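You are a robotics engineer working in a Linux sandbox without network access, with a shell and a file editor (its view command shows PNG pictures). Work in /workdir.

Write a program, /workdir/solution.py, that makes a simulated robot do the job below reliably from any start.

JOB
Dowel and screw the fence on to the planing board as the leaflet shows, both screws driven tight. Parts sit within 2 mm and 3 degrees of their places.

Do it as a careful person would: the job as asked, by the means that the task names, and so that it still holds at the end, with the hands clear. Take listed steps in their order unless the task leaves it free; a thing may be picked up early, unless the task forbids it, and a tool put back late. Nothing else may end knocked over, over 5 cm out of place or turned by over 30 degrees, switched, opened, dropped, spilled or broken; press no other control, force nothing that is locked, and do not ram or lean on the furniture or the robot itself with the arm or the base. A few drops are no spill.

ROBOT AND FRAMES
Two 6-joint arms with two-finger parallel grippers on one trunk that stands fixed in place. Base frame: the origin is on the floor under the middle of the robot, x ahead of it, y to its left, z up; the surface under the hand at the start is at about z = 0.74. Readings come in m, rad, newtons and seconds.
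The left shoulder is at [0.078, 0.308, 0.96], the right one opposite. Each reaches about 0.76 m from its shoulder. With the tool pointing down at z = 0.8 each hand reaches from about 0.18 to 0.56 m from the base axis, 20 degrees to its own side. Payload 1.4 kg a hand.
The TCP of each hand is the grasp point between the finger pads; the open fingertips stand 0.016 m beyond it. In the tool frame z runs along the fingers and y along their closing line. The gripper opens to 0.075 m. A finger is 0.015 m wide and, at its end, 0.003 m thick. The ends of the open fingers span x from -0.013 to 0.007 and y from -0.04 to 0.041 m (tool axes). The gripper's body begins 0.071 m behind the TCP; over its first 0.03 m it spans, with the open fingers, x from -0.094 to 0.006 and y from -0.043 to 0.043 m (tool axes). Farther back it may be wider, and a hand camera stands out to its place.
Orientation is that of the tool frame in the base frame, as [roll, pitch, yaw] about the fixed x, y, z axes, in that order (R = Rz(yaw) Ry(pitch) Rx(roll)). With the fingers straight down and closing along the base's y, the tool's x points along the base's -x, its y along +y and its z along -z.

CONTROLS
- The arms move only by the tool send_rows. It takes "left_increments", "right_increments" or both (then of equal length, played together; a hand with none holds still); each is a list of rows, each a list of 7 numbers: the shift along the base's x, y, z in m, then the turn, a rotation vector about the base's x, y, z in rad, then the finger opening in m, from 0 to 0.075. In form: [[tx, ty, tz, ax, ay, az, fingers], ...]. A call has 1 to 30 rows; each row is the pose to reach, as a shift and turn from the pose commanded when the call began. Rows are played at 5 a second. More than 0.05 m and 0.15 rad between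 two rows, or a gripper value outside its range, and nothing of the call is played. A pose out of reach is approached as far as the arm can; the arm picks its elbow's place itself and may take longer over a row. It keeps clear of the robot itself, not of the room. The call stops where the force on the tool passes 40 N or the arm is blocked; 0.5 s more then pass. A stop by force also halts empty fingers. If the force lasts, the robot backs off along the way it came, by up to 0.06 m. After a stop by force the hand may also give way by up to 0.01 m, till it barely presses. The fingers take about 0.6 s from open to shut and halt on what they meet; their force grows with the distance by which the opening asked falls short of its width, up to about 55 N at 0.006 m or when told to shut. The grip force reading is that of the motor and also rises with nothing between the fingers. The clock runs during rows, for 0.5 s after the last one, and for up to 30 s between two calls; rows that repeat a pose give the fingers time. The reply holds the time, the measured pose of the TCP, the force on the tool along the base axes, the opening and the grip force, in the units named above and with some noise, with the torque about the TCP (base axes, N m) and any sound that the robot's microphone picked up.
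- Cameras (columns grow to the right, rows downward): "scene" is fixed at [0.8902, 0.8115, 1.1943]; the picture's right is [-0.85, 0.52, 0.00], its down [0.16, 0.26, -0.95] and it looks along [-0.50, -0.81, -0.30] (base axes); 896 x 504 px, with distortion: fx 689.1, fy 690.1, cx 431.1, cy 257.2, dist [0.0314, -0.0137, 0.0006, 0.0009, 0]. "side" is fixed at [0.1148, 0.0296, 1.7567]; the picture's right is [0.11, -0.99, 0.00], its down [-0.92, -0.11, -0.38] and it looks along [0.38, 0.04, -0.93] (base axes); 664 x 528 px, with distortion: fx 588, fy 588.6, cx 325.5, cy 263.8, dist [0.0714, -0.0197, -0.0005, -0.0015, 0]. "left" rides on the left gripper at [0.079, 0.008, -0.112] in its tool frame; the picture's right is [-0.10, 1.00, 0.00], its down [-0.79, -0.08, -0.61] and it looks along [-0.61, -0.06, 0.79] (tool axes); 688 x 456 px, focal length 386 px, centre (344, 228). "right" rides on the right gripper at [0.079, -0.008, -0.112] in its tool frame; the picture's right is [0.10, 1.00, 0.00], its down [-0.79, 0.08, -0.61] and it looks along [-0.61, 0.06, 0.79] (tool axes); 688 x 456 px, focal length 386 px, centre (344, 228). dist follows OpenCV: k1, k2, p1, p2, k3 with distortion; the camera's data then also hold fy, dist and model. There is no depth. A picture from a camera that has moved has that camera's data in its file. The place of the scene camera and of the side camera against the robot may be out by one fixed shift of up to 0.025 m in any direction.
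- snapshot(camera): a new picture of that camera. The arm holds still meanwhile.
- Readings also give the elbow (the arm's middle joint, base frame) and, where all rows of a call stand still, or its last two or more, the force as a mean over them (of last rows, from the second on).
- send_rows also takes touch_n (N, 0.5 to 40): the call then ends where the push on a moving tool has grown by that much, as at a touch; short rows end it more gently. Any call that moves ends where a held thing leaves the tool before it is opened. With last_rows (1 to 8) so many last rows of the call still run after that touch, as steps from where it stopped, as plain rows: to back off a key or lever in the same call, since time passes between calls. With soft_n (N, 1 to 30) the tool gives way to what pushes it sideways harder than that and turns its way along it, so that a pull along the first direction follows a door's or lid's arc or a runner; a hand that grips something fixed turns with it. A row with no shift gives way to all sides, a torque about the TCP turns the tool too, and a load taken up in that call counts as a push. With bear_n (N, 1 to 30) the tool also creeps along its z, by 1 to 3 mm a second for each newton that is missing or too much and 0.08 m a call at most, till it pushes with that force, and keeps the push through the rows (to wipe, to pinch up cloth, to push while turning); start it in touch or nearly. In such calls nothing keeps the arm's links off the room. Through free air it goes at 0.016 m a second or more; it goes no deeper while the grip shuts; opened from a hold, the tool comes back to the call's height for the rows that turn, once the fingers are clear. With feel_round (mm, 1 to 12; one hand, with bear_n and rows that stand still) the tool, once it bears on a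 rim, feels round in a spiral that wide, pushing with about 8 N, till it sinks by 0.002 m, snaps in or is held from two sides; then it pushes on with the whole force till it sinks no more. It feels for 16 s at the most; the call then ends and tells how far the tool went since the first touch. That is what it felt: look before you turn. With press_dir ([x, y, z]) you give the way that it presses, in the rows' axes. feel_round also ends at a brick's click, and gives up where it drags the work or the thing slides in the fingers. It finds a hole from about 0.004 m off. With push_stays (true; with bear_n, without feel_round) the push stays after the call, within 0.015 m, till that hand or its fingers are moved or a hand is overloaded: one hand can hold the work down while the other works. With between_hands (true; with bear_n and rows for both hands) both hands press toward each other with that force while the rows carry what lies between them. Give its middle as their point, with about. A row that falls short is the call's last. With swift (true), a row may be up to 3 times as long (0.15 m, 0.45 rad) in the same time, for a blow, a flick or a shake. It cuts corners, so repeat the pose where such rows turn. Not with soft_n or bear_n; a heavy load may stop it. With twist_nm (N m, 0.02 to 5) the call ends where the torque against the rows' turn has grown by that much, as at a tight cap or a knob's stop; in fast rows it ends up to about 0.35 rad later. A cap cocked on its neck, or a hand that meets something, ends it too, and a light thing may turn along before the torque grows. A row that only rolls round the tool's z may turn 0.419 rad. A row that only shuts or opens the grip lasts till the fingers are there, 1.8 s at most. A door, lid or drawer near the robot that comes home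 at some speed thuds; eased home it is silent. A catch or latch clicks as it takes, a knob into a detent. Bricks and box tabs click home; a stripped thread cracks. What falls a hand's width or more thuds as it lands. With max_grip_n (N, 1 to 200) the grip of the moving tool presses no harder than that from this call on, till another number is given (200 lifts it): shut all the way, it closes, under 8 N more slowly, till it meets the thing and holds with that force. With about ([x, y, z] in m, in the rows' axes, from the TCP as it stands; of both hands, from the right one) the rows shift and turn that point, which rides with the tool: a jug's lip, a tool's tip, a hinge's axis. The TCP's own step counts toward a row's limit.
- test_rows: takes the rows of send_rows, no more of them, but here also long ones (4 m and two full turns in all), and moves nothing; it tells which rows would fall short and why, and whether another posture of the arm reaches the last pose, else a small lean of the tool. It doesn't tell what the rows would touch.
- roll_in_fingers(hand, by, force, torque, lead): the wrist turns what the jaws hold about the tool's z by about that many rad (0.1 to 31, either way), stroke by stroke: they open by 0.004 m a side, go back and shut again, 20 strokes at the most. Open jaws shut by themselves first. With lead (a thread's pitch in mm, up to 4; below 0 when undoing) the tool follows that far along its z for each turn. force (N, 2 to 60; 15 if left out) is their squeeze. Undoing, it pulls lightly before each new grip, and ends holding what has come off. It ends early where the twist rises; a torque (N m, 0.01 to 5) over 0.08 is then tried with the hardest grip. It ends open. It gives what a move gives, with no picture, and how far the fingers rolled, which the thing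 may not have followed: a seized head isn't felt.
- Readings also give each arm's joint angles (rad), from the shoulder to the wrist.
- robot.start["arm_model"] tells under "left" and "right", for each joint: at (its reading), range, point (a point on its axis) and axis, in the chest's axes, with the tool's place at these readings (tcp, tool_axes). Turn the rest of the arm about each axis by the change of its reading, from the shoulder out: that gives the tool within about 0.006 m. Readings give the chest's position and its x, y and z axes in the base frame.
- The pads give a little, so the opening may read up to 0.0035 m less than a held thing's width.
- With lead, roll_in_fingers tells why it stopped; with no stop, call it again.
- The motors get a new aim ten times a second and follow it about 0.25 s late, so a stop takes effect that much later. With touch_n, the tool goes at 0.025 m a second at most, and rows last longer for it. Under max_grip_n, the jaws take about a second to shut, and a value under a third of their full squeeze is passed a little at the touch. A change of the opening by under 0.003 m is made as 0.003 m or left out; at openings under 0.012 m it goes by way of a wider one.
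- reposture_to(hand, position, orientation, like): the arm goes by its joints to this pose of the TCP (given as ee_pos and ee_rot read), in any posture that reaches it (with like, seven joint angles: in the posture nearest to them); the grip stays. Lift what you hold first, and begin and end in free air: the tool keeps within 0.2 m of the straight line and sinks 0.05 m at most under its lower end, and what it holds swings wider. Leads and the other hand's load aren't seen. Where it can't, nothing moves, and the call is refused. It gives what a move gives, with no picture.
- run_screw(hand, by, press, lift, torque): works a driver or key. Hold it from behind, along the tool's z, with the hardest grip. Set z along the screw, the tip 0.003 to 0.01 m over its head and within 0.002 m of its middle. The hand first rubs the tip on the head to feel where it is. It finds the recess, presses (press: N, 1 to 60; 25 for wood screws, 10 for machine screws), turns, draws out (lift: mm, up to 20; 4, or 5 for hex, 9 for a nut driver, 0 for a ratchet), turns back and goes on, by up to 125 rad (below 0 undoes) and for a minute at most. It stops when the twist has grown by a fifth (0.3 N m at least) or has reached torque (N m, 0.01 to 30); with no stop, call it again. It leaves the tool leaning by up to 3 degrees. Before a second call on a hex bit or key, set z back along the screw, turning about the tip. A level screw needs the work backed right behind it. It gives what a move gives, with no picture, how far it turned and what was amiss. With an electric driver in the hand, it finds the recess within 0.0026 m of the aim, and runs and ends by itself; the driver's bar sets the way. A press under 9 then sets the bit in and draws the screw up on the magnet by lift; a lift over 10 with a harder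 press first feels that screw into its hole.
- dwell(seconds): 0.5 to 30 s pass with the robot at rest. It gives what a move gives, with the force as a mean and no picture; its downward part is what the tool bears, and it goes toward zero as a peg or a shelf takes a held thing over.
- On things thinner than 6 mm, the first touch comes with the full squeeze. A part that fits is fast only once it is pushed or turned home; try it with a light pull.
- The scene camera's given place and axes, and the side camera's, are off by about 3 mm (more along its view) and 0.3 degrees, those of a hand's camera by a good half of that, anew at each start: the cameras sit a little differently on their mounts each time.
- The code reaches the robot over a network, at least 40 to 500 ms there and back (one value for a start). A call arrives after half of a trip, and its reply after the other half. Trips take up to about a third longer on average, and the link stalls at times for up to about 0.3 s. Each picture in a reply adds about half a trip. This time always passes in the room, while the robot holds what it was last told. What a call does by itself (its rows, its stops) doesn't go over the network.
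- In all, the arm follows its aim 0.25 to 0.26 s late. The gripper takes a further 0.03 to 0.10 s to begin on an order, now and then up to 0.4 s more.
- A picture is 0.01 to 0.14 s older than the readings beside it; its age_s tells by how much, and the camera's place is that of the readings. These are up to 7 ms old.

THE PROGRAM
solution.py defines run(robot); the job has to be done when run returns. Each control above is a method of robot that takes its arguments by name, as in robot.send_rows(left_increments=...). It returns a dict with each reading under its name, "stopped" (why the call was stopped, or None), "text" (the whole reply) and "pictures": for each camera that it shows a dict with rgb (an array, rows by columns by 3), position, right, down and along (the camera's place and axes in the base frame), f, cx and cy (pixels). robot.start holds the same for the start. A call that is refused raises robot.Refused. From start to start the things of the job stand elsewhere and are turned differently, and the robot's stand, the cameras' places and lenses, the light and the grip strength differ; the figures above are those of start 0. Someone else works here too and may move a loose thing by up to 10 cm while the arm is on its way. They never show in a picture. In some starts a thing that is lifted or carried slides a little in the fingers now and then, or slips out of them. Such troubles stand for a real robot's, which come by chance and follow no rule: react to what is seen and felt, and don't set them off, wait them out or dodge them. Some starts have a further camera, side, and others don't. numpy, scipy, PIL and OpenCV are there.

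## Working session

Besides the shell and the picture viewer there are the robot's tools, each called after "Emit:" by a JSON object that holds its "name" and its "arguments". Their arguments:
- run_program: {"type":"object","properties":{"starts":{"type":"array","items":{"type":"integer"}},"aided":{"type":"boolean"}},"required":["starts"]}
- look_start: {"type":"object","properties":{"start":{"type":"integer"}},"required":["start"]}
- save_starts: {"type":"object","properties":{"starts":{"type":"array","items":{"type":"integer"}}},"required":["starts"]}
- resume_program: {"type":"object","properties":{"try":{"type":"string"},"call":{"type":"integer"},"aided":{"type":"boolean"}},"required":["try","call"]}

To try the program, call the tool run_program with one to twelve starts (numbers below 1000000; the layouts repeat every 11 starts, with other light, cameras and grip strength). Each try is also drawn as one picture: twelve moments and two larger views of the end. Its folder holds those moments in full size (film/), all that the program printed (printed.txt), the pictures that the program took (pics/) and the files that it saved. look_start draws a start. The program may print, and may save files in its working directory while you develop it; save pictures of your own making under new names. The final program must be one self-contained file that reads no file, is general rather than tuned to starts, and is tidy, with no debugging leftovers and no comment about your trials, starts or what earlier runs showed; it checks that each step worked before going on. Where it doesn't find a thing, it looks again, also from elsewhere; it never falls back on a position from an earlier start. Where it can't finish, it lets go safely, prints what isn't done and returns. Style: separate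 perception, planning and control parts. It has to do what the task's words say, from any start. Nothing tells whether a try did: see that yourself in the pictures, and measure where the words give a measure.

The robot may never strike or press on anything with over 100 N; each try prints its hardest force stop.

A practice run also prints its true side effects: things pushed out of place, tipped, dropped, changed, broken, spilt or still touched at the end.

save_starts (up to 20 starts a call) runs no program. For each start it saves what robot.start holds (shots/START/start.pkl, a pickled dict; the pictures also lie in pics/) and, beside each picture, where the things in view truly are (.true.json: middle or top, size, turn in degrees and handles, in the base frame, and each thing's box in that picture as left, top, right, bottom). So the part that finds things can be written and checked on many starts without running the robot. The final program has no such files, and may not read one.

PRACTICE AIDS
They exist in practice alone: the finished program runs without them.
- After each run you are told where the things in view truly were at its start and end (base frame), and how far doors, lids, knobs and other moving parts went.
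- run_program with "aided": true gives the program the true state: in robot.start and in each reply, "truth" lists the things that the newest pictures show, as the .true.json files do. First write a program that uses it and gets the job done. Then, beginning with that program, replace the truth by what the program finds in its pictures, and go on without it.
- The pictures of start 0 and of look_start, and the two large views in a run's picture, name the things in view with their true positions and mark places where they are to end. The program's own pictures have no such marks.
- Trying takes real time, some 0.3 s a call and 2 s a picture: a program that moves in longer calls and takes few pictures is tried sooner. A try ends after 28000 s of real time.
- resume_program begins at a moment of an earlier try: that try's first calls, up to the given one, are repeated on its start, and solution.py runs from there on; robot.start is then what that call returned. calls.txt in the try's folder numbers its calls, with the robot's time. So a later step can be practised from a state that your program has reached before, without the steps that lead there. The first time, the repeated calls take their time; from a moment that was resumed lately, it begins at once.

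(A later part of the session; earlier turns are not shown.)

```bash
cd /workdir; cat src/50_job.py | head -330
```

```text
# =============================================================================
# The job
# =============================================================================

def pecks(pitch):
    """Offsets at which to try a hole: the middle twice, then two rings."""
    rings = [(radius * pitch, angle) for radius, count in ((1, 6), (2, 10)) for angle in np.arange(count) * 2 * np.pi / count]
    return [np.zeros(3)] * 2 + [radius * np.array([np.cos(angle), np.sin(angle), 0]) for radius, angle in rings]


class Pressing:
    """Keeps track of a part that is shoved home: how high it stood when last felt, and how hard to shove next."""

    HARDEST = 54

    def __init__(self, height, force=38):
        self.height, self.force, self.shoves = height, force, 0

    def home(self, height):
        """Takes in a newly felt height. The part is home when it is down, or nearly so and the hardest shove didn't move it."""
        stalled = self.shoves > 0 and height > self.height - 0.001
        done = self.shoves > 0 and height < (0.002 if stalled and self.force == self.HARDEST else 0.0008)
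        self.height, self.shoves = height, self.shoves + 1
        self.force = min(self.HARDEST, self.force + 8 * stalled)
        return done


class Dowelling:
    """Leaflet step 2. A dowel is laid on the bed, where the right hand has room to take it by one end."""

    def __init__(self, crew):
        self.crew, self.scene, self.hand = crew, crew.scene, crew.right

    def fit(self, hole):
        if hole not in self.scene.filled:
            self._take_upright(self._staged())
            self._insert(hole)
        self._press_home(hole)

    def recover(self, attempt):
        self.crew.free(dowel_places(self.scene[BED]))
        self.crew.survey([FENCE, STAND], attempt)

    def _staged(self):
        """A dowel that lies on the bed. The bed is searched first if the bench has too few."""
        scene = self.scene
        loose = [dowel for dowel in scene.dowels if not scene.over_bed(dowel[:3, 3])]
        dowel = self._see_on_bed() if len(loose) + len(scene.filled) < len(DOWEL_HOLES) else None
        if dowel is None or not any(upright_grips(self.crew.spaces(dowel)[0], dowel)):
            self._fetch()
            dowel = self._see_on_bed()
        if dowel is None:
            raise Trouble("the dowel is not on the bed")
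        return dowel

    def _see_on_bed(self):
        for tilt in (-20, 0):
            view, bed = self.crew.sight(self.hand, BED, 0.22, tilt * DEG)
            dowel = self.scene.sight_dowel_on_bed(view, bed)
            if dowel is not None:
                return dowel
        return None

    def _fetch(self):
        crew, scene = self.crew, self.scene
        for dowel in sorted(scene.dowels, key=lambda dowel: dowel[0, 3]):
            spaces = crew.spaces(dowel)
            grip, place = staging(dowel_grips(spaces, dowel), dowel, dowel_places(scene[BED]),
                                  lambda place: any(upright_grips(spaces[0], place)))
            if grip:
                break
        else:
            raise Trouble("no dowel is to be had")
        note("dowel", mm(dowel[:3, 3]), grip.hand.side, "cost", round(grip.cost, 2))
        seen = scene.sight_dowel(crew.hover(grip, dowel), dowel)
        note("seen", mm(seen[:3, 3] - dowel[:3, 3]), dg(wrap(yaw_of(seen) - yaw_of(dowel))))
        grip.follow(dowel, seen)
        crew.take(grip, seen, DOWEL_SKIN)
        scene.forget_dowel(seen)
        crew.put(grip.hand, place, grip.opening)
        scene.dowels.append(place)

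    def _take_upright(self, dowel):
        grip = next(upright_grips(self.crew.spaces(dowel)[0], dowel), None)
        if grip is None:
            raise Trouble("the dowel lies badly")
        self.crew.move(self.hand, raised(grip.tool, HOVER), grip.opening, dowel)
        forward = dowel[:3, 0] @ grip.tool[:3, 2] > 0
        self.crew.take(grip, dowel if forward else dowel @ pose(rot_z(np.pi)), DOWEL_SKIN)
        self.scene.forget_dowel(dowel)

    def _measure(self, goal):
        """The held dowel's pose in the tool frame, seen against the bench."""
        crew, hand = self.crew, self.hand
        space, tip = crew.spaces()[0], apply(goal @ hand.held, (DOWEL_LENGTH / 2, 0, 0))
        tools = (shifted(goal, spot + UP * 0.045 - tip) for spot in self.scene.bare_spots(tip))
        for tool in itertools.islice((tool for tool in tools if space.room(tool) > 0.005 and space.clearance(tool, 0.01) > 0.01), 0, 9, 8):
            crew.move(hand, tool)
            held = held_dowel(hand.look(), hand.held)
            if held is not None:
                return held
        raise Trouble("the dowel sits askew in the fingers")

    def _insert(self, hole):
        crew, scene, hand = self.crew, self.scene, self.hand
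        goal = upright_over(crew.spaces()[0], hand.held, apply(scene[BED], DOWEL_HOLES[hole]))
        held = self._measure(goal)
        tip = apply(held, (DOWEL_LENGTH / 2, 0, 0))
        crew.move(hand, raised(goal, 0.025))
        goal = self._aim(goal, held, hole)
        beside = shifted(goal, scene[BED][:3, 1] * 0.011)
        hand.touch(beside, tip, 0.008, 0.003, 3)
        surface = hand.press(beside, tip, [7])
        note("surface", mm(surface))
        hand.lift(0.01)
        for attempt, offset in enumerate(pecks(0.002)):
            if attempt == 1:
                goal = self._aim(goal, held, hole)
            target = shifted(goal, offset + UP * surface)
            hand.settle(raised(target, 0.003), 0.0008, [tip])
            hand.settle(raised(target, -0.003), 0.001, [tip], tries=2)
            note("off", mm(apply(hand.tool, tip) - apply(target, tip)))
            depths = [-hand.press(target, tip, [force]) for force in (3, 7)]
            if depths[-1] > 0.0012:
                depths.append(-hand.press(target, tip, [11]))
            note("peck", attempt, mm(depths))
            if depths[-1] > 0.0022:
                hand.ease()
                crew.release(hand, 0.026)
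                scene.filled.append(hole)
                return
            hand.lift(0.01)
        raise Trouble("the dowel doesn't go into its hole")

    def _aim(self, goal, held, hole):
        """The tool's pose with the dowel's end on the hole, from a view close above it."""
        self.hand.settle(raised(goal, 0.014), 0.002)
        bed = self.scene.sight_bed(self.hand.look())
        rotation = turn_between(goal[:3, :3] @ held[:3, 0], -bed[:3, 2]) @ goal[:3, :3]
        return pose(rotation, apply(bed, DOWEL_HOLES[hole]) - rotation @ apply(held, (DOWEL_LENGTH / 2, 0, 0)))

    def _press_home(self, hole):
        """Shoves the dowel down with the fingertips, harder if need be, until it stands no higher than it should."""
        crew, scene, hand = self.crew, self.scene, self.hand
        top = DOWEL_HOLES[hole] + UP * DOWEL_PROUD
        goal = fingertips_on(crew.spaces()[0], apply(scene[BED], top), 0.006)
        datum = crew.datum(hand, goal, 0.02, DOWEL_PROUD)
        pressing, misses = Pressing(0.012), 0
        for _ in range(20):
            hand.settle(raised(goal, 0.024), 0.003)
            goal = shifted(goal, (apply(scene.sight_bed(hand.look()), top) - apply(goal, FINGER_END)) * (1, 1, 0))
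            target = raised(goal, datum)
            height = hand.feel(target, FINGER_END, pressing.height, 0.0007)
            off = hand.miss(raised(target, height), [FINGER_END])
            note("home", mm(height), "off", mm(apply(hand.tool, FINGER_END) - apply(target, FINGER_END))[:2], pressing.force)
            misses = misses + 1 if height < -0.005 else 0
            if not misses and off < (0.0014 if pressing.height > 0.009 else 0.002):
                if pressing.home(height):
                    hand.lift(HOVER)
                    return
                hand.shove(raised(target, max(0, height - 0.004)), FINGER_END, 26 if height > 0.009 else pressing.force)
            hand.lift(max(0.012, 0.016 - height))
            if misses == 3:
                scene.filled.remove(hole)
                raise Trouble("the dowel is not in its hole")
        raise Trouble("the dowel doesn't go home")


class Fencing:
    """Leaflet step 3. If the right hand can't take the fence by its middle where it lies, it is laid on the bed first."""

    def __init__(self, crew):
        self.crew, self.scene, self.hand = crew, crew.scene, crew.right
        self.seated = False

    def fit(self):
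        if not self.seated:
            if self._seating_grip(self.scene.need(FENCE)) is None:
                self._fetch()
            self._take(self._seating_grip(self.scene[FENCE]))
            self._seat()
        self._press_home()
        self.scene.place(FENCE, self.scene[BED] @ FENCE_SEAT)

    def recover(self, attempt):
        self.crew.free(fence_places(self.scene[BED]))
        self.crew.survey([FENCE, STAND], attempt)

    def _seating_grip(self, fence):
        return next(seating_grips(self.crew.spaces(FENCE)[0], fence, self.scene[BED] @ FENCE_SEAT), None)

    def _take(self, grip):
        crew, scene = self.crew, self.scene
        if grip is None:
            raise Trouble("the fence can't be taken")
        before = scene[FENCE]
        fit = FENCE.spot(crew.hover(grip, FENCE), before)
        if fit is None:
            raise Trouble("the fence is no longer where it was")
        scene.place(FENCE, fit.world)
        note("fence", grip.hand.side, round(grip.cost, 2), fit.matched, fit.expected, mm(scene[FENCE][:3, 3] - before[:3, 3]))
        grip.follow(before, scene[FENCE])
        crew.take(grip, scene[FENCE], box_skin(FENCE_SIZE))
        scene.frames[FENCE.name] = None

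    def _staging(self, fence):
        """The best grip to carry the fence from there to the bed, the place for it, and the cost of that."""
        spaces = self.crew.spaces(FENCE)
        grip, place = staging(fence_grips(spaces, fence), fence, fence_places(self.scene[BED]), self._seating_grip)
        return grip, place, grip.rated() if grip else 20 + 7 * awkwardness(spaces, fence)

    def _fetch(self):
        """Lays the fence on the bed. If it lies awkwardly, it is first nudged round."""
        crew, scene = self.crew, self.scene
        for nudges_left in (3, 2, 1, 0):
            grip, place, cost = self._staging(scene[FENCE])
            nudges = list(fence_nudges(crew.spaces(FENCE), scene[FENCE])) if nudges_left and cost > 4.5 else []
            costs = [self._staging(nudge.outcome)[2] + 1.2 for nudge in nudges]
            note("fence cost", round(cost, 2), np.round(costs, 1))
            if min(costs, default=cost) >= cost:
                break
            nudge = nudges[np.argmin(costs)]
            before = scene[FENCE]
            crew.sight(nudge.hand, FENCE)
            if gap(before, scene[FENCE])[0] < 0.015:
                correction = scene[FENCE] @ inverse(before)
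                crew.nudge(nudge._replace(path=[correction @ tool for tool in nudge.path]), FENCE)
                scene.place(FENCE, correction @ nudge.outcome)
                crew.sight(nudge.hand, FENCE)
                note("nudged", mm(scene[FENCE][:2, 3] - (correction @ nudge.outcome)[:2, 3]), dg(yaw_of(before)), dg(yaw_of(nudge.outcome)), dg(yaw_of(scene[FENCE])))
        self._take(grip)
        crew.put(grip.hand, place, grip.opening)
        scene.place(FENCE, place)
        crew.sight(self.hand, FENCE)

    def _seat(self):
        crew, scene, hand = self.crew, self.scene, self.hand
        space = crew.spaces()[0]
        seat = max((FENCE_SEAT @ pose(rot_z(turn)) for turn in (0, np.pi)), key=lambda seat: space.room(scene[BED] @ seat @ inverse(hand.held)))
        goal = raised(scene[BED] @ seat, DOWEL_PROUD) @ inverse(hand.held)
        crew.move(hand, raised(goal, 0.025))
        goal = self._aim(goal, seat)
        middle, holes = hand.held[:3, 3], apply(hand.held, apply(inverse(FENCE_SEAT), DOWEL_HOLES))
        beside = shifted(goal, scene[BED][:3, 1] * 0.009)
        hand.touch(beside, middle, 0.008, 0.003, 3)
        surface = hand.press(beside, middle, [7])
        note("surface", mm(surface), mm((apply(hand.tool, holes) - apply(beside, holes))))
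        hand.lift(0.01)
        for attempt, offset in enumerate(pecks(0.002)):
            if attempt == 1:
                goal = self._aim(goal, seat)
            target = shifted(goal, offset + UP * surface)
            hand.settle(raised(target, 0.004), 0.0008, holes)
            hand.settle(raised(target, -0.003), 0.001, holes, tries=2)
            note("off", *mm(apply(hand.tool, holes) - apply(target, holes)))
            heights = []
            for force in (3, 7, 13, 20):
                hand.press(target, middle, [force])
                heights.append((apply(hand.tool, holes) - apply(target, holes))[:, 2])
            note("peck", attempt, *mm(np.transpose(heights)))
            if max(heights[-1]) < -0.002:
                hand.ease()
                place = hand.tool @ hand.held
                crew.release(hand, 0.058)
                scene.place(FENCE, place)
                self.seated = True
                return
            hand.lift(0.01)
        raise Trouble("the fence doesn't go on to the dowels")

    def _aim(self, goal, seat):
        """The tool's pose with the fence's holes on the dowels, from one view of both the fence and the bed."""
        hand = self.hand
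        hand.settle(raised(goal, 0.014), 0.002)
        view = hand.look()
        fit = FENCE.held(view, hand.held)
        if fit is None:
            raise Trouble("the fence sits askew in the fingers")
        note("held fence", fit.matched, fit.expected, mm(fit.in_tool[:3, 3] - hand.held[:3, 3]), dg(difference(fit.in_tool, hand.held)[3:]))
        hand.held = fit.in_tool
        covered = grow(view.outline(view.project(corners(fit.world, FENCE_SIZE))), 5)
        return raised(self.scene.sight_bed(view, covered) @ seat, DOWEL_PROUD) @ inverse(hand.held)

    def _press_home(self):
        """Shoves on the fence over each dowel in turn, until both ends are down."""
        crew, scene, hand = self.crew, self.scene, self.hand
        tops = apply(scene[BED], DOWEL_HOLES + UP * FENCE_SIZE[2])
        goals = [fingertips_on(crew.spaces()[0], top, 0.016) for top in tops]
        goals = [raised(goal, crew.datum(hand, goal, 0.045, FENCE_SIZE[2])) for goal in goals]
        ends, home = [Pressing(0.012, 46), Pressing(0.012, 46)], [False, False]
        for end in (1, 0) * 9:
            crew.move(hand, raised(goals[end], ends[end].height + 0.012), 0)
            height = hand.feel(goals[end], FINGER_END, ends[end].height, 0.002)
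            note("home", end, mm(height), mm(hand.miss(raised(goals[end], height), [FINGER_END])), ends[end].force)
            if height < -0.008:
                self.seated = False
                raise Trouble("the fence is not on its seat")
            home[end] = ends[end].home(height)
            if not home[end]:
                hand.shove(raised(goals[end], max(0, height - 0.003)), FINGER_END, ends[end].force)
            hand.lift(HOVER if all(home) else 0.012)
            if all(home):
                return
        raise Trouble("the fence doesn't go home")


class Screwing:
    """Leaflet step 4. The right hand holds the electric driver, whose magnet carries the screws; the left camera guides it."""

    PUSHING_TURN = 70 * DEG

    def __init__(self, crew):
        self.crew, self.scene, self.hand = crew, crew.scene, crew.right
        self.holster = None
        self.slots = list(range(len(STAND_HEADS)))
        self.loaded = False
        self.entered = set()

    def fit(self, hole):
        if not self.scene.driver_home and not self.loaded and norm(self.bit) > DRIVER_GRIP + 0.022:
            self.put_away()
        if self.scene.driver_home:
            self._take_driver()
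        if not self.loaded and hole not in self.entered:
            self._pick()
        if not (self.loaded and self._insert(hole)):
            self._meet(hole)
        self._start(hole)
```

```bash
cd /workdir; tail -n +331 src/50_job.py
```

```text
        self._drive(hole)

    def recover(self, attempt):
        crew, scene, hand = self.crew, self.scene, self.hand
        if scene.driver_home:
            self._let_go()
        elif hand.held is not None:
            hand.lift(0.045)
        crew.survey([STAND] * bool(self.slots) + [BLOCK] * scene.driver_home, attempt, None if scene.driver_home else [crew.left])
        scene.place(FENCE, scene[BED] @ FENCE_SEAT)

    @property
    def bit(self):
        if self.hand.held is None:
            raise Trouble("the driver has left the fingers")
        return self.hand.held[:3, 3]

    @property
    def driver(self):
        return self.hand.tool @ self.hand.held

    def _hold(self, held):
        skin = np.r_[DRIVER_SKIN, [-UP * SCREW_BELOW * self.loaded]]
        self.hand.held, self.hand.cargo = held, apply(held, skin)

    def _slid(self):
        """Looks at how the driver sits in the fingers, and tells whether that has changed."""
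        fit = held_driver(self.hand.look(), self.hand.held)
        if fit is None:
            raise Trouble("the driver doesn't sit in the fingers")
        slid = gap(fit.in_tool, self.hand.held)[0] > 0.0012
        if slid:
            note("in hand", mm(fit.in_tool[:3, 3] - self.bit), mm(apply(inverse(fit.in_tool), np.zeros(3))))
            self._hold(fit.in_tool)
        return slid

    def _hover(self, point, within):
        """Brings the bit of the upright driver to a point, and gives the tool's pose for that."""
        for _ in range(4):
            goal = upright(self.hand.tool, self.hand.held, point)
            self.hand.settle(goal, within, [self.bit])
            if not self._slid():
                return goal
        raise Trouble("the driver keeps sliding in the fingers")

    def _carry(self, point, turn):
        """Carries the bit to a point, high enough on the way for the driver to slide a little."""
        crew, hand = self.crew, self.hand
        crew.park(crew.left)
        self._slid()
        crew.move(hand, raised(bit_over(crew.spaces()[0], hand.held, point, turn), 0.025))
        self._slid()
        self._hover(point, 0.002)

    def _lead(self, point, heights):
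        """Leads the bit along the vertical through a point, as far as nothing stops it. Tells whether it came all the way."""
        goal = upright(self.hand.tool, self.hand.held, point)
        for height in heights:
            self.hand.settle(raised(goal, height), 0.0012, [self.bit], tries=2)
            if self.hand.height(goal, self.bit) > height + 0.0045:
                return False
        return True

    def _come_down(self, point):
        """Sets the bit down on a point. As it meets something it drifts outward, so it starts a little inward."""
        above = self._hover(point - 0.001 * self.driver[:3, 0] + UP * 0.005, 0.0008)
        report(self, "above", raised(above, -0.005))
        self.hand.line(raised(above, -0.007), step=0.004)
        report(self, "down", raised(above, -0.005))

    def _bear(self, force, hold=0, turn=0.0):
        """Bears on the bit where it stands, with the driver upright. Tells whether it kept its footing."""
        hand, before = self.hand, self.driver[:3, 3]
        goal = upright(pose(rot_z(turn)) @ hand.tool, hand.held, before)
        hand.press(goal, self.bit, [force], hold)
        report(self, force, goal)
        kept = norm(self.driver[:2, 3] - before[:2]) < 0.006
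        if not kept:
            hand.push, hand.trim = [], np.zeros(6)
        return kept

    def _bear_on_screw(self, force, hold=0, turn=0.0):
        if not self._bear(force, hold, turn):
            raise Trouble("the bit slipped off the screw")

    def _aim(self, box, spot, refine=lambda view, point: point):
        """Where the bit has to be, by the right arm's reckoning, to stand over a spot of a box; and whether it has a screw."""
        frame, driver = self.scene[box], self.driver
        target = apply(frame, spot)

        def measure(view):
            fit, offset = box.spot(view, frame), find_shaft(view, driver)
            seen = refine(view, apply(fit.world, spot)) if fit and offset is not None else None
            if seen is None:
                return None
            self.scene.place(box, fit.world)
            way = across(view, driver[:3, 3])
            return np.r_[way[:2], way @ (seen - target) - offset], self.loaded and screw_on_bit(view, driver, offset)

        points = np.r_[corners(frame, box.size), apply(driver, np.outer(np.linspace(-0.02, 0.06, 12), UP))]
        rows, screws = zip(*self.crew.measure_twice(points, target, measure))
        rows = np.r_[rows, 0.06 * np.eye(2, 3)]
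        shift = np.linalg.lstsq(rows[:, :2], rows[:, 2], rcond=None)[0]
        note("aim", mm(shift))
        return target + np.r_[shift, 0], any(screws)

    def _take_driver(self):
        crew, scene, hand = self.crew, self.scene, self.hand
        crew.sight(hand, BLOCK, 0.3, 15 * DEG)
        driver = scene[BLOCK] @ pose(place=BLOCK_BIT)
        grip = driver_grip(crew.spaces(BLOCK)[0], driver)
        crew.move(hand, shifted(grip.tool, -0.07 * driver[:3, 0]), grip.opening)
        view = hand.look()
        fit = held_driver(view, inverse(view.tool) @ driver)
        if fit is None:
            raise Trouble("the driver is not in its block")
        grip.tool = shifted(grip.tool, apply(fit.world, UP * DRIVER_GRIP) - grip.tool[:3, 3])
        hand.settle(grip.tool, 0.001)
        held = centred(inverse(hand.tool) @ fit.world)
        if not grip.holding[0] < hand.grip(0) < grip.holding[1]:
            raise Trouble("the grip missed the driver")
        self._hold(held)
        self._slid()
        self.holster = self.driver
        hand.weight = [(-UP * DRIVER_WEIGHT, np.zeros(3))]
        scene.driver_home = False
        self._lead(self.holster[:3, 3], (0.02, 0.045, 0.07, 0.095))

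    def _pick(self):
        """Presses the bit into a head until it starts to turn, so that it finds the cross, and draws the screw out."""
        crew, hand = self.crew, self.hand
        if not self.slots:
            raise DeadEnd("no screw is left")
        spot = STAND_HEADS[self.slots[0]]
        self._carry(apply(self.scene.need(STAND), spot) + UP * 0.018, 0)
        for _ in range(6):
            head, _ = self._aim(STAND, spot, lambda view, point: find_head(view, point, 0.003))
            self._come_down(head)
            all(self._bear(force) for force in (2, 4, 6, 7))
            hand.ease()
            self._lead(self.driver[:3, 3], (0.006, 0.016, 0.03, 0.048))
            self._slid()
            view = crew.left.look()
            report(self, "up", hand.tool)
            if find_head(view, apply(self.scene[STAND], spot)) is None:
                offset = find_shaft(view, self.driver)
                if offset is None or screw_on_bit(view, self.driver, offset):
                    self.slots.pop(0)
                    self.loaded = True
                    self._hold(hand.held)
                    return
            self._hover(head + UP * 0.018, 0.002)
        raise Trouble("the bit doesn't take up the screw")

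    def _insert(self, hole):
        """Feels the screw into its hole; it hangs loosely and must not be tipped. Tells whether it was still on the bit."""
        hand, over = self.hand, UP * (SCREW_BELOW + 0.013)
        self._carry(apply(self.scene[FENCE], SCREW_HOLES[hole]) + over, 0)
        for tries in (3, 8, 8):
            mouth, self.loaded = self._aim(FENCE, SCREW_HOLES[hole])
            if not self.loaded:
                return False
            for offset in pecks(0.0014)[:tries]:
                entry = mouth + offset + UP * SCREW_BELOW
                goal = raised(self._hover(entry + UP * 0.004, 0.0008), -0.004)
                report(self, "above", goal)
                if hand.sink(goal, self.bit, 0.007):
                    self.entered.add(hole)
                    self._lead(entry, (-0.012, -0.018, -0.023))
                    report(self, "in", goal)
                    return True
                hand.lift(0.012)
            self._hover(mouth + over, 0.002)
        raise Trouble("the screw doesn't go into its hole")

    def _start(self, hole):
        """Starts the thread, then swings the hand round the screw to where the wrist can push harder."""
        crew, hand = self.crew, self.hand
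        for force in (2, 5, 8, 11, 13):
            self._bear_on_screw(force, 4 * (force > 5))
        self.loaded = False
        self._hold(hand.held)
        self._bear_on_screw(5)
        crew.park(crew.left)
        goal = bit_over(crew.spaces()[0], hand.held, self.driver[:3, 3], self.PUSHING_TURN)
        for left in range(7, 0, -1):
            self._bear_on_screw(5, turn=wrap(yaw_of(goal @ hand.held) - yaw_of(self.driver)) / left)

    def _meet(self, hole):
        """Sets the bit on a screw that was left standing in its hole."""
        self._carry(apply(self.scene[FENCE], SCREW_HOLES[hole]) + UP * 0.04, 0)
        mouth, _ = self._aim(FENCE, SCREW_HOLES[hole])
        if hole not in self.entered:
            raise DeadEnd("a screw has come off the bit")
        self.hand.feel(raised(self._hover(mouth + UP * 0.02, 0.001), -0.02), self.bit, 0.012, 0.0008)

    def _drive(self, hole):
        """The driver runs while it is pushed, the stronger the harder. Its clutch clicks when the screw is tight."""
        link, hand = self.crew.link, self.hand
        clicks, heights = link.clicks, []
        for force in [7, 11, 15, 18, 21] + [24] * 8:
            self._bear_on_screw(force, 4)
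            heights.append(self.driver[2, 3])
            if link.clicks > clicks or (len(heights) > 6 and heights[-3] - heights[-1] < 0.001):
                break
        for force in [31, 33] + [35] * 10:
            if link.clicks > clicks or not hand.shove(upright(hand.tool, hand.held, self.driver[:3, 3] - UP * 0.001), self.bit, force):
                break
            self._bear_on_screw(24)
        if not hand.adrift:
            all(self._bear(force) for force in (10, 2))
        self._slid()
        proud = self.driver[2, 3] + RECESS - apply(self.scene[FENCE], SCREW_HOLES[hole])[2]
        note("driven", link.clicks - clicks, mm(proud), mm(np.diff(heights)))
        hand.lift(0.04)
        if link.clicks == clicks or proud > 0.006:
            raise Trouble("the screw is not tight")

    def put_away(self):
        crew, scene, hand = self.crew, self.scene, self.hand
        if scene.driver_home:
            return
        foot = self.holster[:3, 3]
        mouth = foot + UP * (BLOCK_SIZE[2] - BLOCK_BIT[2]) - 0.001 * self.holster[:3, 0]
        self._carry(mouth + UP * 0.012, yaw_of(self.holster) - crew.spaces()[0].bearing(foot))
        for offset in pecks(0.003):
            self._come_down(mouth + offset)
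            for force in (1, 2, 3, 3):
                if self.driver[2, 3] < mouth[2] - 0.007 or not self._bear(force):
                    break
            hand.ease()
            if self.driver[2, 3] < mouth[2] - 0.005:
                break
            hand.lift(0.01)
        else:
            raise Trouble("the driver doesn't go into its block")
        if not self._lead(np.r_[self.driver[:2, 3], foot[2]], (0.04, 0.022, 0.006, -0.001)):
            raise Trouble("the driver sticks in its block")
        report(self, "in", hand.tool)
        self._let_go()

    def _let_go(self):
        """Opens the fingers and takes them back from round the driver in its block."""
        hand, tool = self.hand, self.hand.tool
        hand.unload()
        self.scene.driver_home = True
        if self.crew.space(hand).clearance(tool, 0.075) < 0.005 and tool[2, 3] > TABLE + 0.1:
            hand.line(tool)
            hand.play([hand.command] * 2, min(0.075, hand.opening + 0.006))
            hand.grip(0.075)
            hand.line(shifted(hand.tool, -0.07 * unit(tool[:3, 2] * (1, 1, 0))))


def persist(step, recover, attempts=5):
    """Does a step, and after each mishap recovers and tries again. Tells whether it worked out."""
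    for attempt in range(attempts):
        try:
            if attempt:
                recover(attempt - 1)
            step()
            return True
        except Trouble as trouble:
            print(f"Trouble: {trouble}.")
            note("TROUBLE", trouble, where())
            if isinstance(trouble, DeadEnd):
                break
    return False


def run(robot):
    crew = Crew(robot)
    dowelling, fencing, screwing = Dowelling(crew), Fencing(crew), Screwing(crew)
    stages = [[("finding the parts", crew.find_parts, lambda attempt: crew.survey([BLOCK], attempt))],
              [(f"dowel {hole + 1}", functools.partial(dowelling.fit, hole), dowelling.recover) for hole in (0, 1)],
              [("the fence", fencing.fit, fencing.recover)],
              [(f"screw {hole + 1}", functools.partial(screwing.fit, hole), screwing.recover) for hole in (0, 1)]]
    undone = []
    for stage in stages:
        blocked = bool(undone)
        for name, step, recover in stage:
            if blocked or not persist(step, recover):
                undone.append(name)
            mark(name, locals())
    if not persist(screwing.put_away, screwing.recover, 3):
        undone.append("putting the driver away")
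    if not persist(crew.withdraw, lambda attempt: None, 3):
        undone.append("clearing the hands")
    print(f"Not done: {', '.join(undone)}." if undone else "The fence is dowelled and screwed on.")
```

```bash
cd /workdir; cat src/30_plan.py
```

```text
# =============================================================================
# Planning: room for the hands, routes, viewpoints and grips
# =============================================================================

@functools.lru_cache(maxsize=None)
def hand_points(opening):
    """Points on the hand's skin in the tool frame; all but the fingers' carry a margin."""
    points = []
    for z in (0.016, 0.012, 0.007, 0.0, -0.008, -0.016, -0.025, -0.034, -0.043, -0.052):
        thick, far = (np.interp(-z, -FINGER[:, 0], FINGER[:, k]) for k in (1, 2))
        points += [(x, sign * (opening / 2 + y), z)
                   for x in (FINGER_NEAR, (FINGER_NEAR + far) / 2, far) for y in (0, thick) for sign in (-1, 1)]
    wide = max(0.052, opening / 2 + 0.03)
    points += itertools.product(np.linspace(-0.096, 0.01, 5), np.linspace(-wide, wide, 7), (PALM, -0.104))
    ball = unit([way for way in itertools.product((-1, 0, 1), repeat=3) if any(way)])
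    points += list(CAMERA + 0.022 * ball) + [(x, 0, -0.1) for x in (0.03, 0.05)]
    return np.array(points)


class Space:
    """Tells how clear a hand and what it holds would be of the things on the bench, and of the other arm at its work."""

    ARMS_APART, ROBOT_FRONT, LIMB = 0.025, 0.135, 9

    def __init__(self, hand, heights, other=None):
        self.hand, self.calibration = hand, hand.calibration
        self.heights = heights
        self.wide = cv2.dilate(heights, cv2.getStructuringElement(cv2.MORPH_ELLIPSE, (37, 37)))
        self.others = np.zeros((1, 3)), np.zeros(1)
        if other:
            balls = [self._balls(other, raised(other.tool, height), other.asked, other.cargo) for height in (-0.04, 0, 0.03)]
            self.others = [np.concatenate(part) for part in zip(*balls)]

    @staticmethod
    def _above(heights, points):
        cells = np.clip(np.round(Plan.cells(points)).astype(int), 0, np.array(Plan.SHAPE) - 1)
        return float(np.min(points[:, 2] - TABLE - heights[cells[:, 0], cells[:, 1]]))

    def _balls(self, hand, tool, opening, cargo):
        """Centres and radii that cover an arm. The first few cover it from the elbow to the palm, with the wrist's motor."""
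        _, joints, axes = hand.arm.chain(hand.arm.joints(self.calibration.nominal(hand.side, tool)))
        limb = np.r_[np.linspace(joints[2], joints[3], 5), joints[4] + np.outer((0, 0.035, 0.068), axes[4]), apply(tool, [(-0.044, 0, -0.125)])]
        parts = np.r_[[(-0.044, 0, -0.075), (-0.012, 0, -0.03), (0, 0, 0.005), CAMERA], cargo[::4]]
        radii = np.r_[[0.05] * self.LIMB, 0.07, 0.03 + opening / 2, 0.015 + opening / 2, 0.025, np.full(len(cargo[::4]), 0.02)]
        return np.r_[limb, apply(tool, parts)], radii

    def clearance(self, tool, opening, cargo=np.zeros((0, 3))):
        centres, radii = self._balls(self.hand, tool, opening, cargo)
        apart = np.linalg.norm(centres[:, None] - self.others[0], axis=-1) - radii[:, None] - self.others[1]
        skin = apply(tool, np.r_[hand_points(round(opening, 3)), cargo])
        return min(self._above(self.heights, skin), self._above(self.wide, centres[:self.LIMB]) - 0.05,
                   apart.min() - self.ARMS_APART, skin[:, 0].min() - self.ROBOT_FRONT)

    def room(self, tool):
        return self.calibration.room(self.hand.side, tool)

    def allows(self, tool, opening, room=0.004, hover=HOVER):
        """Whether the hand can come straight down to a pose at which it touches something."""
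        return (min(self.room(tool), self.room(raised(tool, hover))) > room
                and min(self.clearance(raised(tool, height), opening) for height in (0, hover)) > -0.0015)

    def route(self, goal, opening):
        """A dense path to the goal, straight in the joints where that is clear and by detours where not; or None."""
        hand, arm = self.hand, self.hand.arm
        base = self.calibration.base(hand.side)
        opening = max(opening, hand.opening)

        def joints(tool):
            return np.clip(arm.joints(inverse(base) @ tool), arm.low + 0.04, arm.high - 0.04)

        ends = (hand.tool, goal)
        first, last = (arm.joints(inverse(base) @ tool) for tool in ends)
        spare = [self.clearance(tool, opening, hand.cargo) for tool in ends]
        random = np.random.default_rng(0)
        ways = [[first, last]]
        for lifts in itertools.product((0, 0.03, 0.07), repeat=2):
            inner = [joints(raised(tool, lift)) for tool, lift in zip(ends, lifts)]
            ways.append([first, *inner, last])
            for _ in range(25):
                via = np.clip((inner[0] + inner[1]) / 2 + random.normal(0, 0.35, 6), arm.low + 0.1, arm.high - 0.1)
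                via[2] = max(via[2], 0.5)
                ways.append([first, inner[0], via, inner[1], last])
        weights = np.array([3, 3, 2, 1, 1, 0.5])
        ways.sort(key=lambda way: np.linalg.norm(np.diff(way, axis=0) * weights, axis=1).sum())
        for way in ways:
            path = [base @ arm.forward(q) for a, b in zip(way, way[1:])
                    for q in np.linspace(a, b, 2 + int(norm((b - a) * weights) / 0.1))[1:]]
            if all(self.clearance(tool, opening, hand.cargo) > self._needed(tool, ends, spare) for tool in path):
                return path[:-1] + [goal]
        return None

    @staticmethod
    def _needed(tool, ends, spare):
        """The clearance wanted on the way; near its ends, no more than they have."""
        return min(0.022, *(own - 0.002 + 0.25 * max(0, gap(tool, end)[0] - 0.01) for end, own in zip(ends, spare)))

    def bearing(self, point):
        """The direction from the arm's base to a point."""
        way = point - self.hand.arm.base
        return np.arctan2(way[1], way[0])

    def turn(self, tool):
        """How far to the left of the arm's own direction the fingers point."""
        return wrap(np.arctan2(tool[1, 2], tool[0, 2]) - self.bearing(tool[:3, 3]))

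    def viewpoint(self, eye, points, distance, yaw, tilt, spots=((0, -0.33), (-0.5, -0.1), (0.5, -0.1), (-0.55, 0.2), (0.55, 0.2))):
        """A pose from which the camera sees the points, with about that yaw and tilt; or None. Eye is a view of its own."""
        middle, options = np.mean(points, 0), []
        for turn, lean, spot, farther in itertools.product(np.arange(-120, 121, 15) * DEG, np.arange(-35, 56, 10) * DEG,
                                                           spots, (1, 1.2, 1.5, 0.85)):
            rotation = aim(self.bearing(middle) + turn, lean)
            sight = eye.mount[:3, 3] + distance * farther * eye.mount[:3, :3] @ unit((*spot, 1))
            cost = abs(wrap(self.bearing(middle) + turn - yaw)) + 2 * abs(lean - tilt) + 1.5 * abs(farther - 1)
            options.append((cost, pose(rotation, middle - rotation @ sight)))
        best = (np.inf, None)
        for cost, tool in sorted(options, key=lambda option: option[0]):
            if cost >= best[0]:
                break
            if self.room(tool) > 0.008 and self.clearance(tool, 0) > 0.02:
                hidden = 1 - eye.shows(eye.project_held(apply(inverse(tool), points)), border=15).mean()
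                best = min(best, (cost + 4 * hidden, tool), key=lambda option: option[0])
        return best[1]

    def outlooks(self, eye, points, target):
        """Poses from which the camera sees the points from the side."""
        found = []
        for turn, lean, spot, distance in itertools.product(np.arange(-90, 91, 15) * DEG, np.arange(15, 56, 10) * DEG,
                                                            ((-0.45, -0.25), (0.45, -0.25)), (0.17, 0.2, 0.24, 0.28, 0.33, 0.39, 0.46)):
            rotation = aim(self.bearing(target) + turn, lean)
            ray = eye.mount[:3, :3] @ unit((*spot, 1))
            tool = pose(rotation, target - rotation @ (eye.mount[:3, 3] + distance * ray))
            if self.room(tool) > 0.008 and self.clearance(tool, 0) > 0.025:
                ray = rotation @ ray
                hidden = 1 - eye.shows(eye.project_held(apply(inverse(tool), points)), border=10).mean()
                found.append(Outlook(tool, np.arctan2(ray[1], ray[0]), distance * (1 + 3 * hidden + 2 * abs(ray[2] + 0.6))))
        return found


Outlook = collections.namedtuple("Outlook", "tool way error")


def best_outlook(outlooks, partners):
    """The outlook that fixes a point best together with one of the partners."""
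    (_, ways, errors), (_, other_ways, other_errors) = zip(*outlooks), zip(*partners)
    doubt = np.hypot.outer(errors, other_errors) / (np.abs(np.sin(np.subtract.outer(ways, other_ways))) + 1e-6)
    return outlooks[np.argmin(doubt.min(1) - 0.01 * np.array(errors))]


def pinch(rotation, point):
    """The tool's pose with its lowest fingertip corner at a point."""
    return pose(rotation, point - rotation @ lowest_corner(rotation))


def lowest_corner(rotation):
    return min((np.array([x, 0, 0.0168]) for x in (FINGER_NEAR, -0.002)), key=lambda corner: (rotation @ corner)[2])


class Grip:
    """A way to take a thing: the hand, the tool's pose, how wide it opens, and the opening's range when it holds."""

    def __init__(self, space, tool, opening, holding, cost=0.0, grounded=True):
        self.space, self.hand, self.tool = space, space.hand, tool
        self.opening, self.holding, self.cost, self.grounded = opening, holding, cost, grounded

    def follow(self, before, after):
        """Moves the grip along with its thing."""
        self.tool = after @ inverse(before) @ self.tool
        if gap(before, after)[0] > 0.015 or self.space.room(self.tool) < -0.004:
            raise Trouble("a thing is no longer where it was")

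    def feasible(self):
        return self.space.allows(self.tool, self.opening, 0.002)

    def rated(self):
        """Its cost, which rises toward the edge of the workspace."""
        return self.cost + 0.03 / (0.004 + max(0.0, self.space.room(self.tool)))


def ranked(grips):
    return (grip for grip in sorted(grips, key=Grip.rated) if grip.feasible())


def dowel_grips(spaces, dowel):
    """Grips that carry a dowel as it lies: across it, or by its ends. Leaning to one side lets the hand reach farther."""
    grips = []
    for space, quarter, tilt in itertools.product(spaces, range(4), (-25, 0, 15, 30, 40, 45, 49, 52, 54)):
        endwise = quarter % 2
        sides = (0,) if endwise else (0, -12, 12, -20, 20, -27, 27, -34, 34)
        ways = [(0, 0)] if endwise else list(itertools.product((0, -10, 10, -20, 20, -30, 30), (0, 0.007)))
        for side, (skew, offset) in itertools.product(sides, ways):
            opening, holding = (0.046, (0.026, 0.033)) if endwise else (0.026 if abs(side) <= 20 else 0.02, (0.004, 0.016))
            rotation = aim(yaw_of(dowel) + (90 * quarter + skew) * DEG, tilt * DEG, side * DEG)
            ground = apply(dowel @ pose(rot_z(quarter * np.pi / 2)), (-offset, 0, abs(rotation[2, 1]) * opening / 2 - DOWEL_RADIUS))
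            cost = 1.5 * endwise + abs(skew) / 12 + abs(side) / 9 + 100 * offset + abs(tilt - 25) / 25
            grips.append(Grip(space, pinch(rotation, ground), opening, holding, cost))
    return ranked(grips)


def upright_grips(space, dowel):
    """Grips that hold a dowel by its rear half, so that the camera sees it end on and the wrist can set it upright."""
    ground = dowel[:3, 3] - UP * DOWEL_RADIUS
    return ranked(Grip(space, pinch(aim(yaw_of(dowel) + half, tilt * DEG), ground), 0.024, (0.004, 0.0095), abs(tilt - 58))
                  for half in (0, np.pi) for tilt in (58, 56))


def centred(held):
    """A long thing's pose in the tool frame once the fingers have squared it up."""
    axis = int(abs(held[1, 1]) < abs(held[1, 0]))
    across = held[:3, 1 - axis]
    return pose(turn_between(across, np.array([0, np.sign(across[1]), 0])) @ held[:3, :3], held[:3, 3] * (1, 0, 1))


def dowel_places(bed):
    """Places on the bed from which a dowel can be taken with the camera hanging over the bed's near edge."""
    return [bed @ flat_pose(-0.005, y, turn * DEG, BED_SIZE[2] + DOWEL_RADIUS)
            for turn in (0, 15, -15, 30, -30) for y in (0.03, 0.06, 0.0, 0.09)]


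def roomiest(space, tools, opening, hover):
    """Of the poses that are allowed, the one farthest inside the workspace."""
    rooms = [min(space.room(tool), space.room(raised(tool, hover))) for tool in tools]
    for index in np.argsort(rooms)[::-1]:
        if space.allows(raised(tools[index], 0.003), opening, 0.004, hover):
            return tools[index]
    raise Trouble(f"the {space.hand.side} hand can't get there")


def upright_over(space, held, mouth):
    """The tool's pose with the held dowel upright and its end on a point."""
    standing = [pose(rot_z(yaw) @ rot_y(np.pi / 2), mouth + UP * DOWEL_LENGTH / 2) for yaw in np.arange(0, 360, 5) * DEG]
    return roomiest(space, [frame @ inverse(held) for frame in standing], 0.026, 0.025)


def fingertips_on(space, point, proud):
    """The tool's pose with the shut fingers' end on a point, leaning so that the push goes through the wrist."""
    for turn, tilt in itertools.product(np.array([0, -20, 20, -45, 45]) * DEG, np.r_[15:50:5, 10, 5, 0] * DEG):
        rotation = aim(space.bearing(point) + turn, tilt)
        tool = pose(rotation, point - rotation @ FINGER_END)
        if space.allows(raised(tool, proud), 0, 0.015, 0.02):
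            return tool
    raise Trouble(f"the {space.hand.side} hand can't get there")


def swings_clear(space, fence, pivot, angle):
    """Whether the fence has room to swing about a point."""
    taken = (space.heights > fence[2, 3] - TABLE + 0.013) & ~Plan.footprint(fence, FENCE_SIZE + 0.01)
    return not any(taken[Plan.footprint(turn_about(pivot, rot_z(turn)) @ fence, FENCE_SIZE)].any()
                   for turn in np.linspace(0, angle, 4)[1:])


def fence_grips(spaces, fence):
    """Grips across the fence that will do to carry it. A skewed one swings it round as the fingers shut, so it needs room."""
    level, grips = fence[2, 2] > 0.999, []
    for half, offset, skew in itertools.product((0, np.pi), (0, 0.02, 0.035, 0.05, -0.02, -0.035), (0, -12, 12, -22, 22, -30, 30)):
        frame = fence @ pose(rot_z(half)) @ pose(place=(-offset, 0, 0))
        if skew and not (level and swings_clear(spaces[0], fence, frame[:3, 3], skew * DEG)):
            continue
        for space, tilt, height, opening in itertools.product(spaces, (-20, 0, 10, 20, 30, 38, 44, 48, 52, 56), (0, 0.007),
                                                              (0.075,) if skew else (0.058, 0.05)):
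            tool = frame @ pinch(aim(skew * DEG, tilt * DEG), np.array([0.008 * bool(skew), 0, height]))
            cost = 40 * abs(offset) + abs(tilt - 20) / 20 + abs(skew) / 10 + 100 * height + 0.6 * (opening < 0.055)
            if space.room(tool) > 0:
                grips.append(Grip(space, tool, opening, (0.035, 0.046), cost, grounded=level and not height))
    return ranked(grips)


def seating_grips(space, fence, seat):
    """Grips across the fence's middle, clear of its foot, with which the hand can also set it on its seat."""
    grips = []
    for half, tilt in itertools.product((0, np.pi), (0, 10, 20, 30)):
        tool = fence @ pinch(aim(half, tilt * DEG), UP * 0.005)
        if any(space.room(seat @ pose(rot_z(turn)) @ inverse(fence) @ raised(tool, 0.02)) > 0.012 for turn in (0, np.pi)):
            grips.append(Grip(space, tool, 0.058, (0.035, 0.043), abs(tilt - 10) / 20, grounded=False))
    return ranked(grips)


def awkwardness(spaces, fence):
    """How far the fence is from pointing at one of the arms, in rad."""
    return min(abs(wrap(yaw_of(fence) - space.bearing(fence[:3, 3]), np.pi)) for space in spaces)


Nudge = collections.namedtuple("Nudge", "hand path outcome")


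def fence_nudges(spaces, fence):
    """Pushes with the shut fingers against one end of the fence. It swings about a point beyond its middle, or about
    its other end where something is in the way there."""
    for end, side, swing in itertools.product((1, -1), (1, -1), (14, 26, 38)):
        angle = -end * side * swing * DEG
        pivots = apply(fence, np.outer((0.026, 0.05, 0.07), (-end, 0, 0)))
        pivot = next((pivot for pivot in pivots if swings_clear(spaces[0], fence, pivot, angle)), None)
        if pivot is not None and fence[2, 2] > 0.999:
            turns = [turn_about(pivot, rot_z(turn)) for turn in np.linspace(0, angle, 6)]
            yield from itertools.islice(pushes(spaces, fence, np.array([end * 0.06, side * FENCE_SIZE[1] / 2, 0.01]), turns), 1)


def pushes(spaces, fence, spot, motions, margin=0.005):
    """The ways to push a spot on the fence's side along with these motions, the plainest first."""
    point, outward = apply(fence, spot), np.sign(spot[1]) * fence[:3, 1]
    leans = itertools.product((0, -15, 15, -30, 30), (25, 35, 42, 48, 52, 55), (0, -15, 15, -28, 28))
    for (turn, tilt, side), space in itertools.product(sorted(leans, key=lambda lean: np.abs(lean).sum()), spaces):
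        rotation = aim(space.bearing(point) + turn * DEG, tilt * DEG, side * DEG)
        starts = (pinch(rotation, point + back * outward) for back in np.arange(margin, 0.035, 0.002))
        start = next((tool for tool in starts if space.room(tool) < 0
                      or outside_box(fence, FENCE_SIZE, apply(tool, hand_points(0))) > margin), None)
        if start is not None:
            contact = apply(start, lowest_corner(rotation)) - margin * outward
            path = [start] + [pinch(rotation, apply(motion, contact)) for motion in motions]
            if all(space.allows(tool, 0, 0.006) for tool in path):
                yield Nudge(space.hand, path, motions[-1] @ fence)


def fence_places(bed):
    return [bed @ flat_pose(0.025, y, turn * DEG, BED_SIZE[2])
            for turn in (0, 15, -15, 30, -30, 45, -45, 60, -60) for y in (0.04, 0.07)]


def both_ways(places):
    return [place @ pose(rot_z(turn)) for place in places for turn in (0, np.pi)]


def staging(grips, thing, places, onward):
    """The first grip that can put a thing at one of the places, from which there is a way onward; and that place."""
    places = both_ways([place for place in places if onward(place)])
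    for grip in grips:
        for place in places:
            if grip.space.allows(place @ inverse(centred(inverse(grip.tool) @ thing)), grip.opening, 0.012):
                return grip, place
    return None, None


def driver_grip(space, driver):
    """A grip on the driver's body from the side, since the wrist can't reach over it."""
    tool = pose(aim(yaw_of(driver), 62 * DEG), apply(driver, UP * DRIVER_GRIP))
    return Grip(space, tool, 0.075, (0.034, 0.047), grounded=False)


def bit_over(space, held, point, turn):
    """The tool's pose with the held driver upright and its bit on a point, the fingers turned from the arm by about that much."""
    tools = [pose(rot_z(yaw), point) @ inverse(held) for yaw in np.arange(0, 360, 5) * DEG]
    for tool in sorted(tools, key=lambda tool: abs(space.turn(tool) - turn)):
        if space.allows(tool, 0.042, 0.01, 0.05):
            return tool
    raise Trouble("the driver can't be brought there")


def upright(tool, held, point):
    """The pose nearest to the tool's that has the held driver upright and its bit on a point."""
    rotation = turn_between(tool[:3, :3] @ held[:3, 2], UP) @ tool[:3, :3]
    return pose(rotation, point - rotation @ held[:3, 3])
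```

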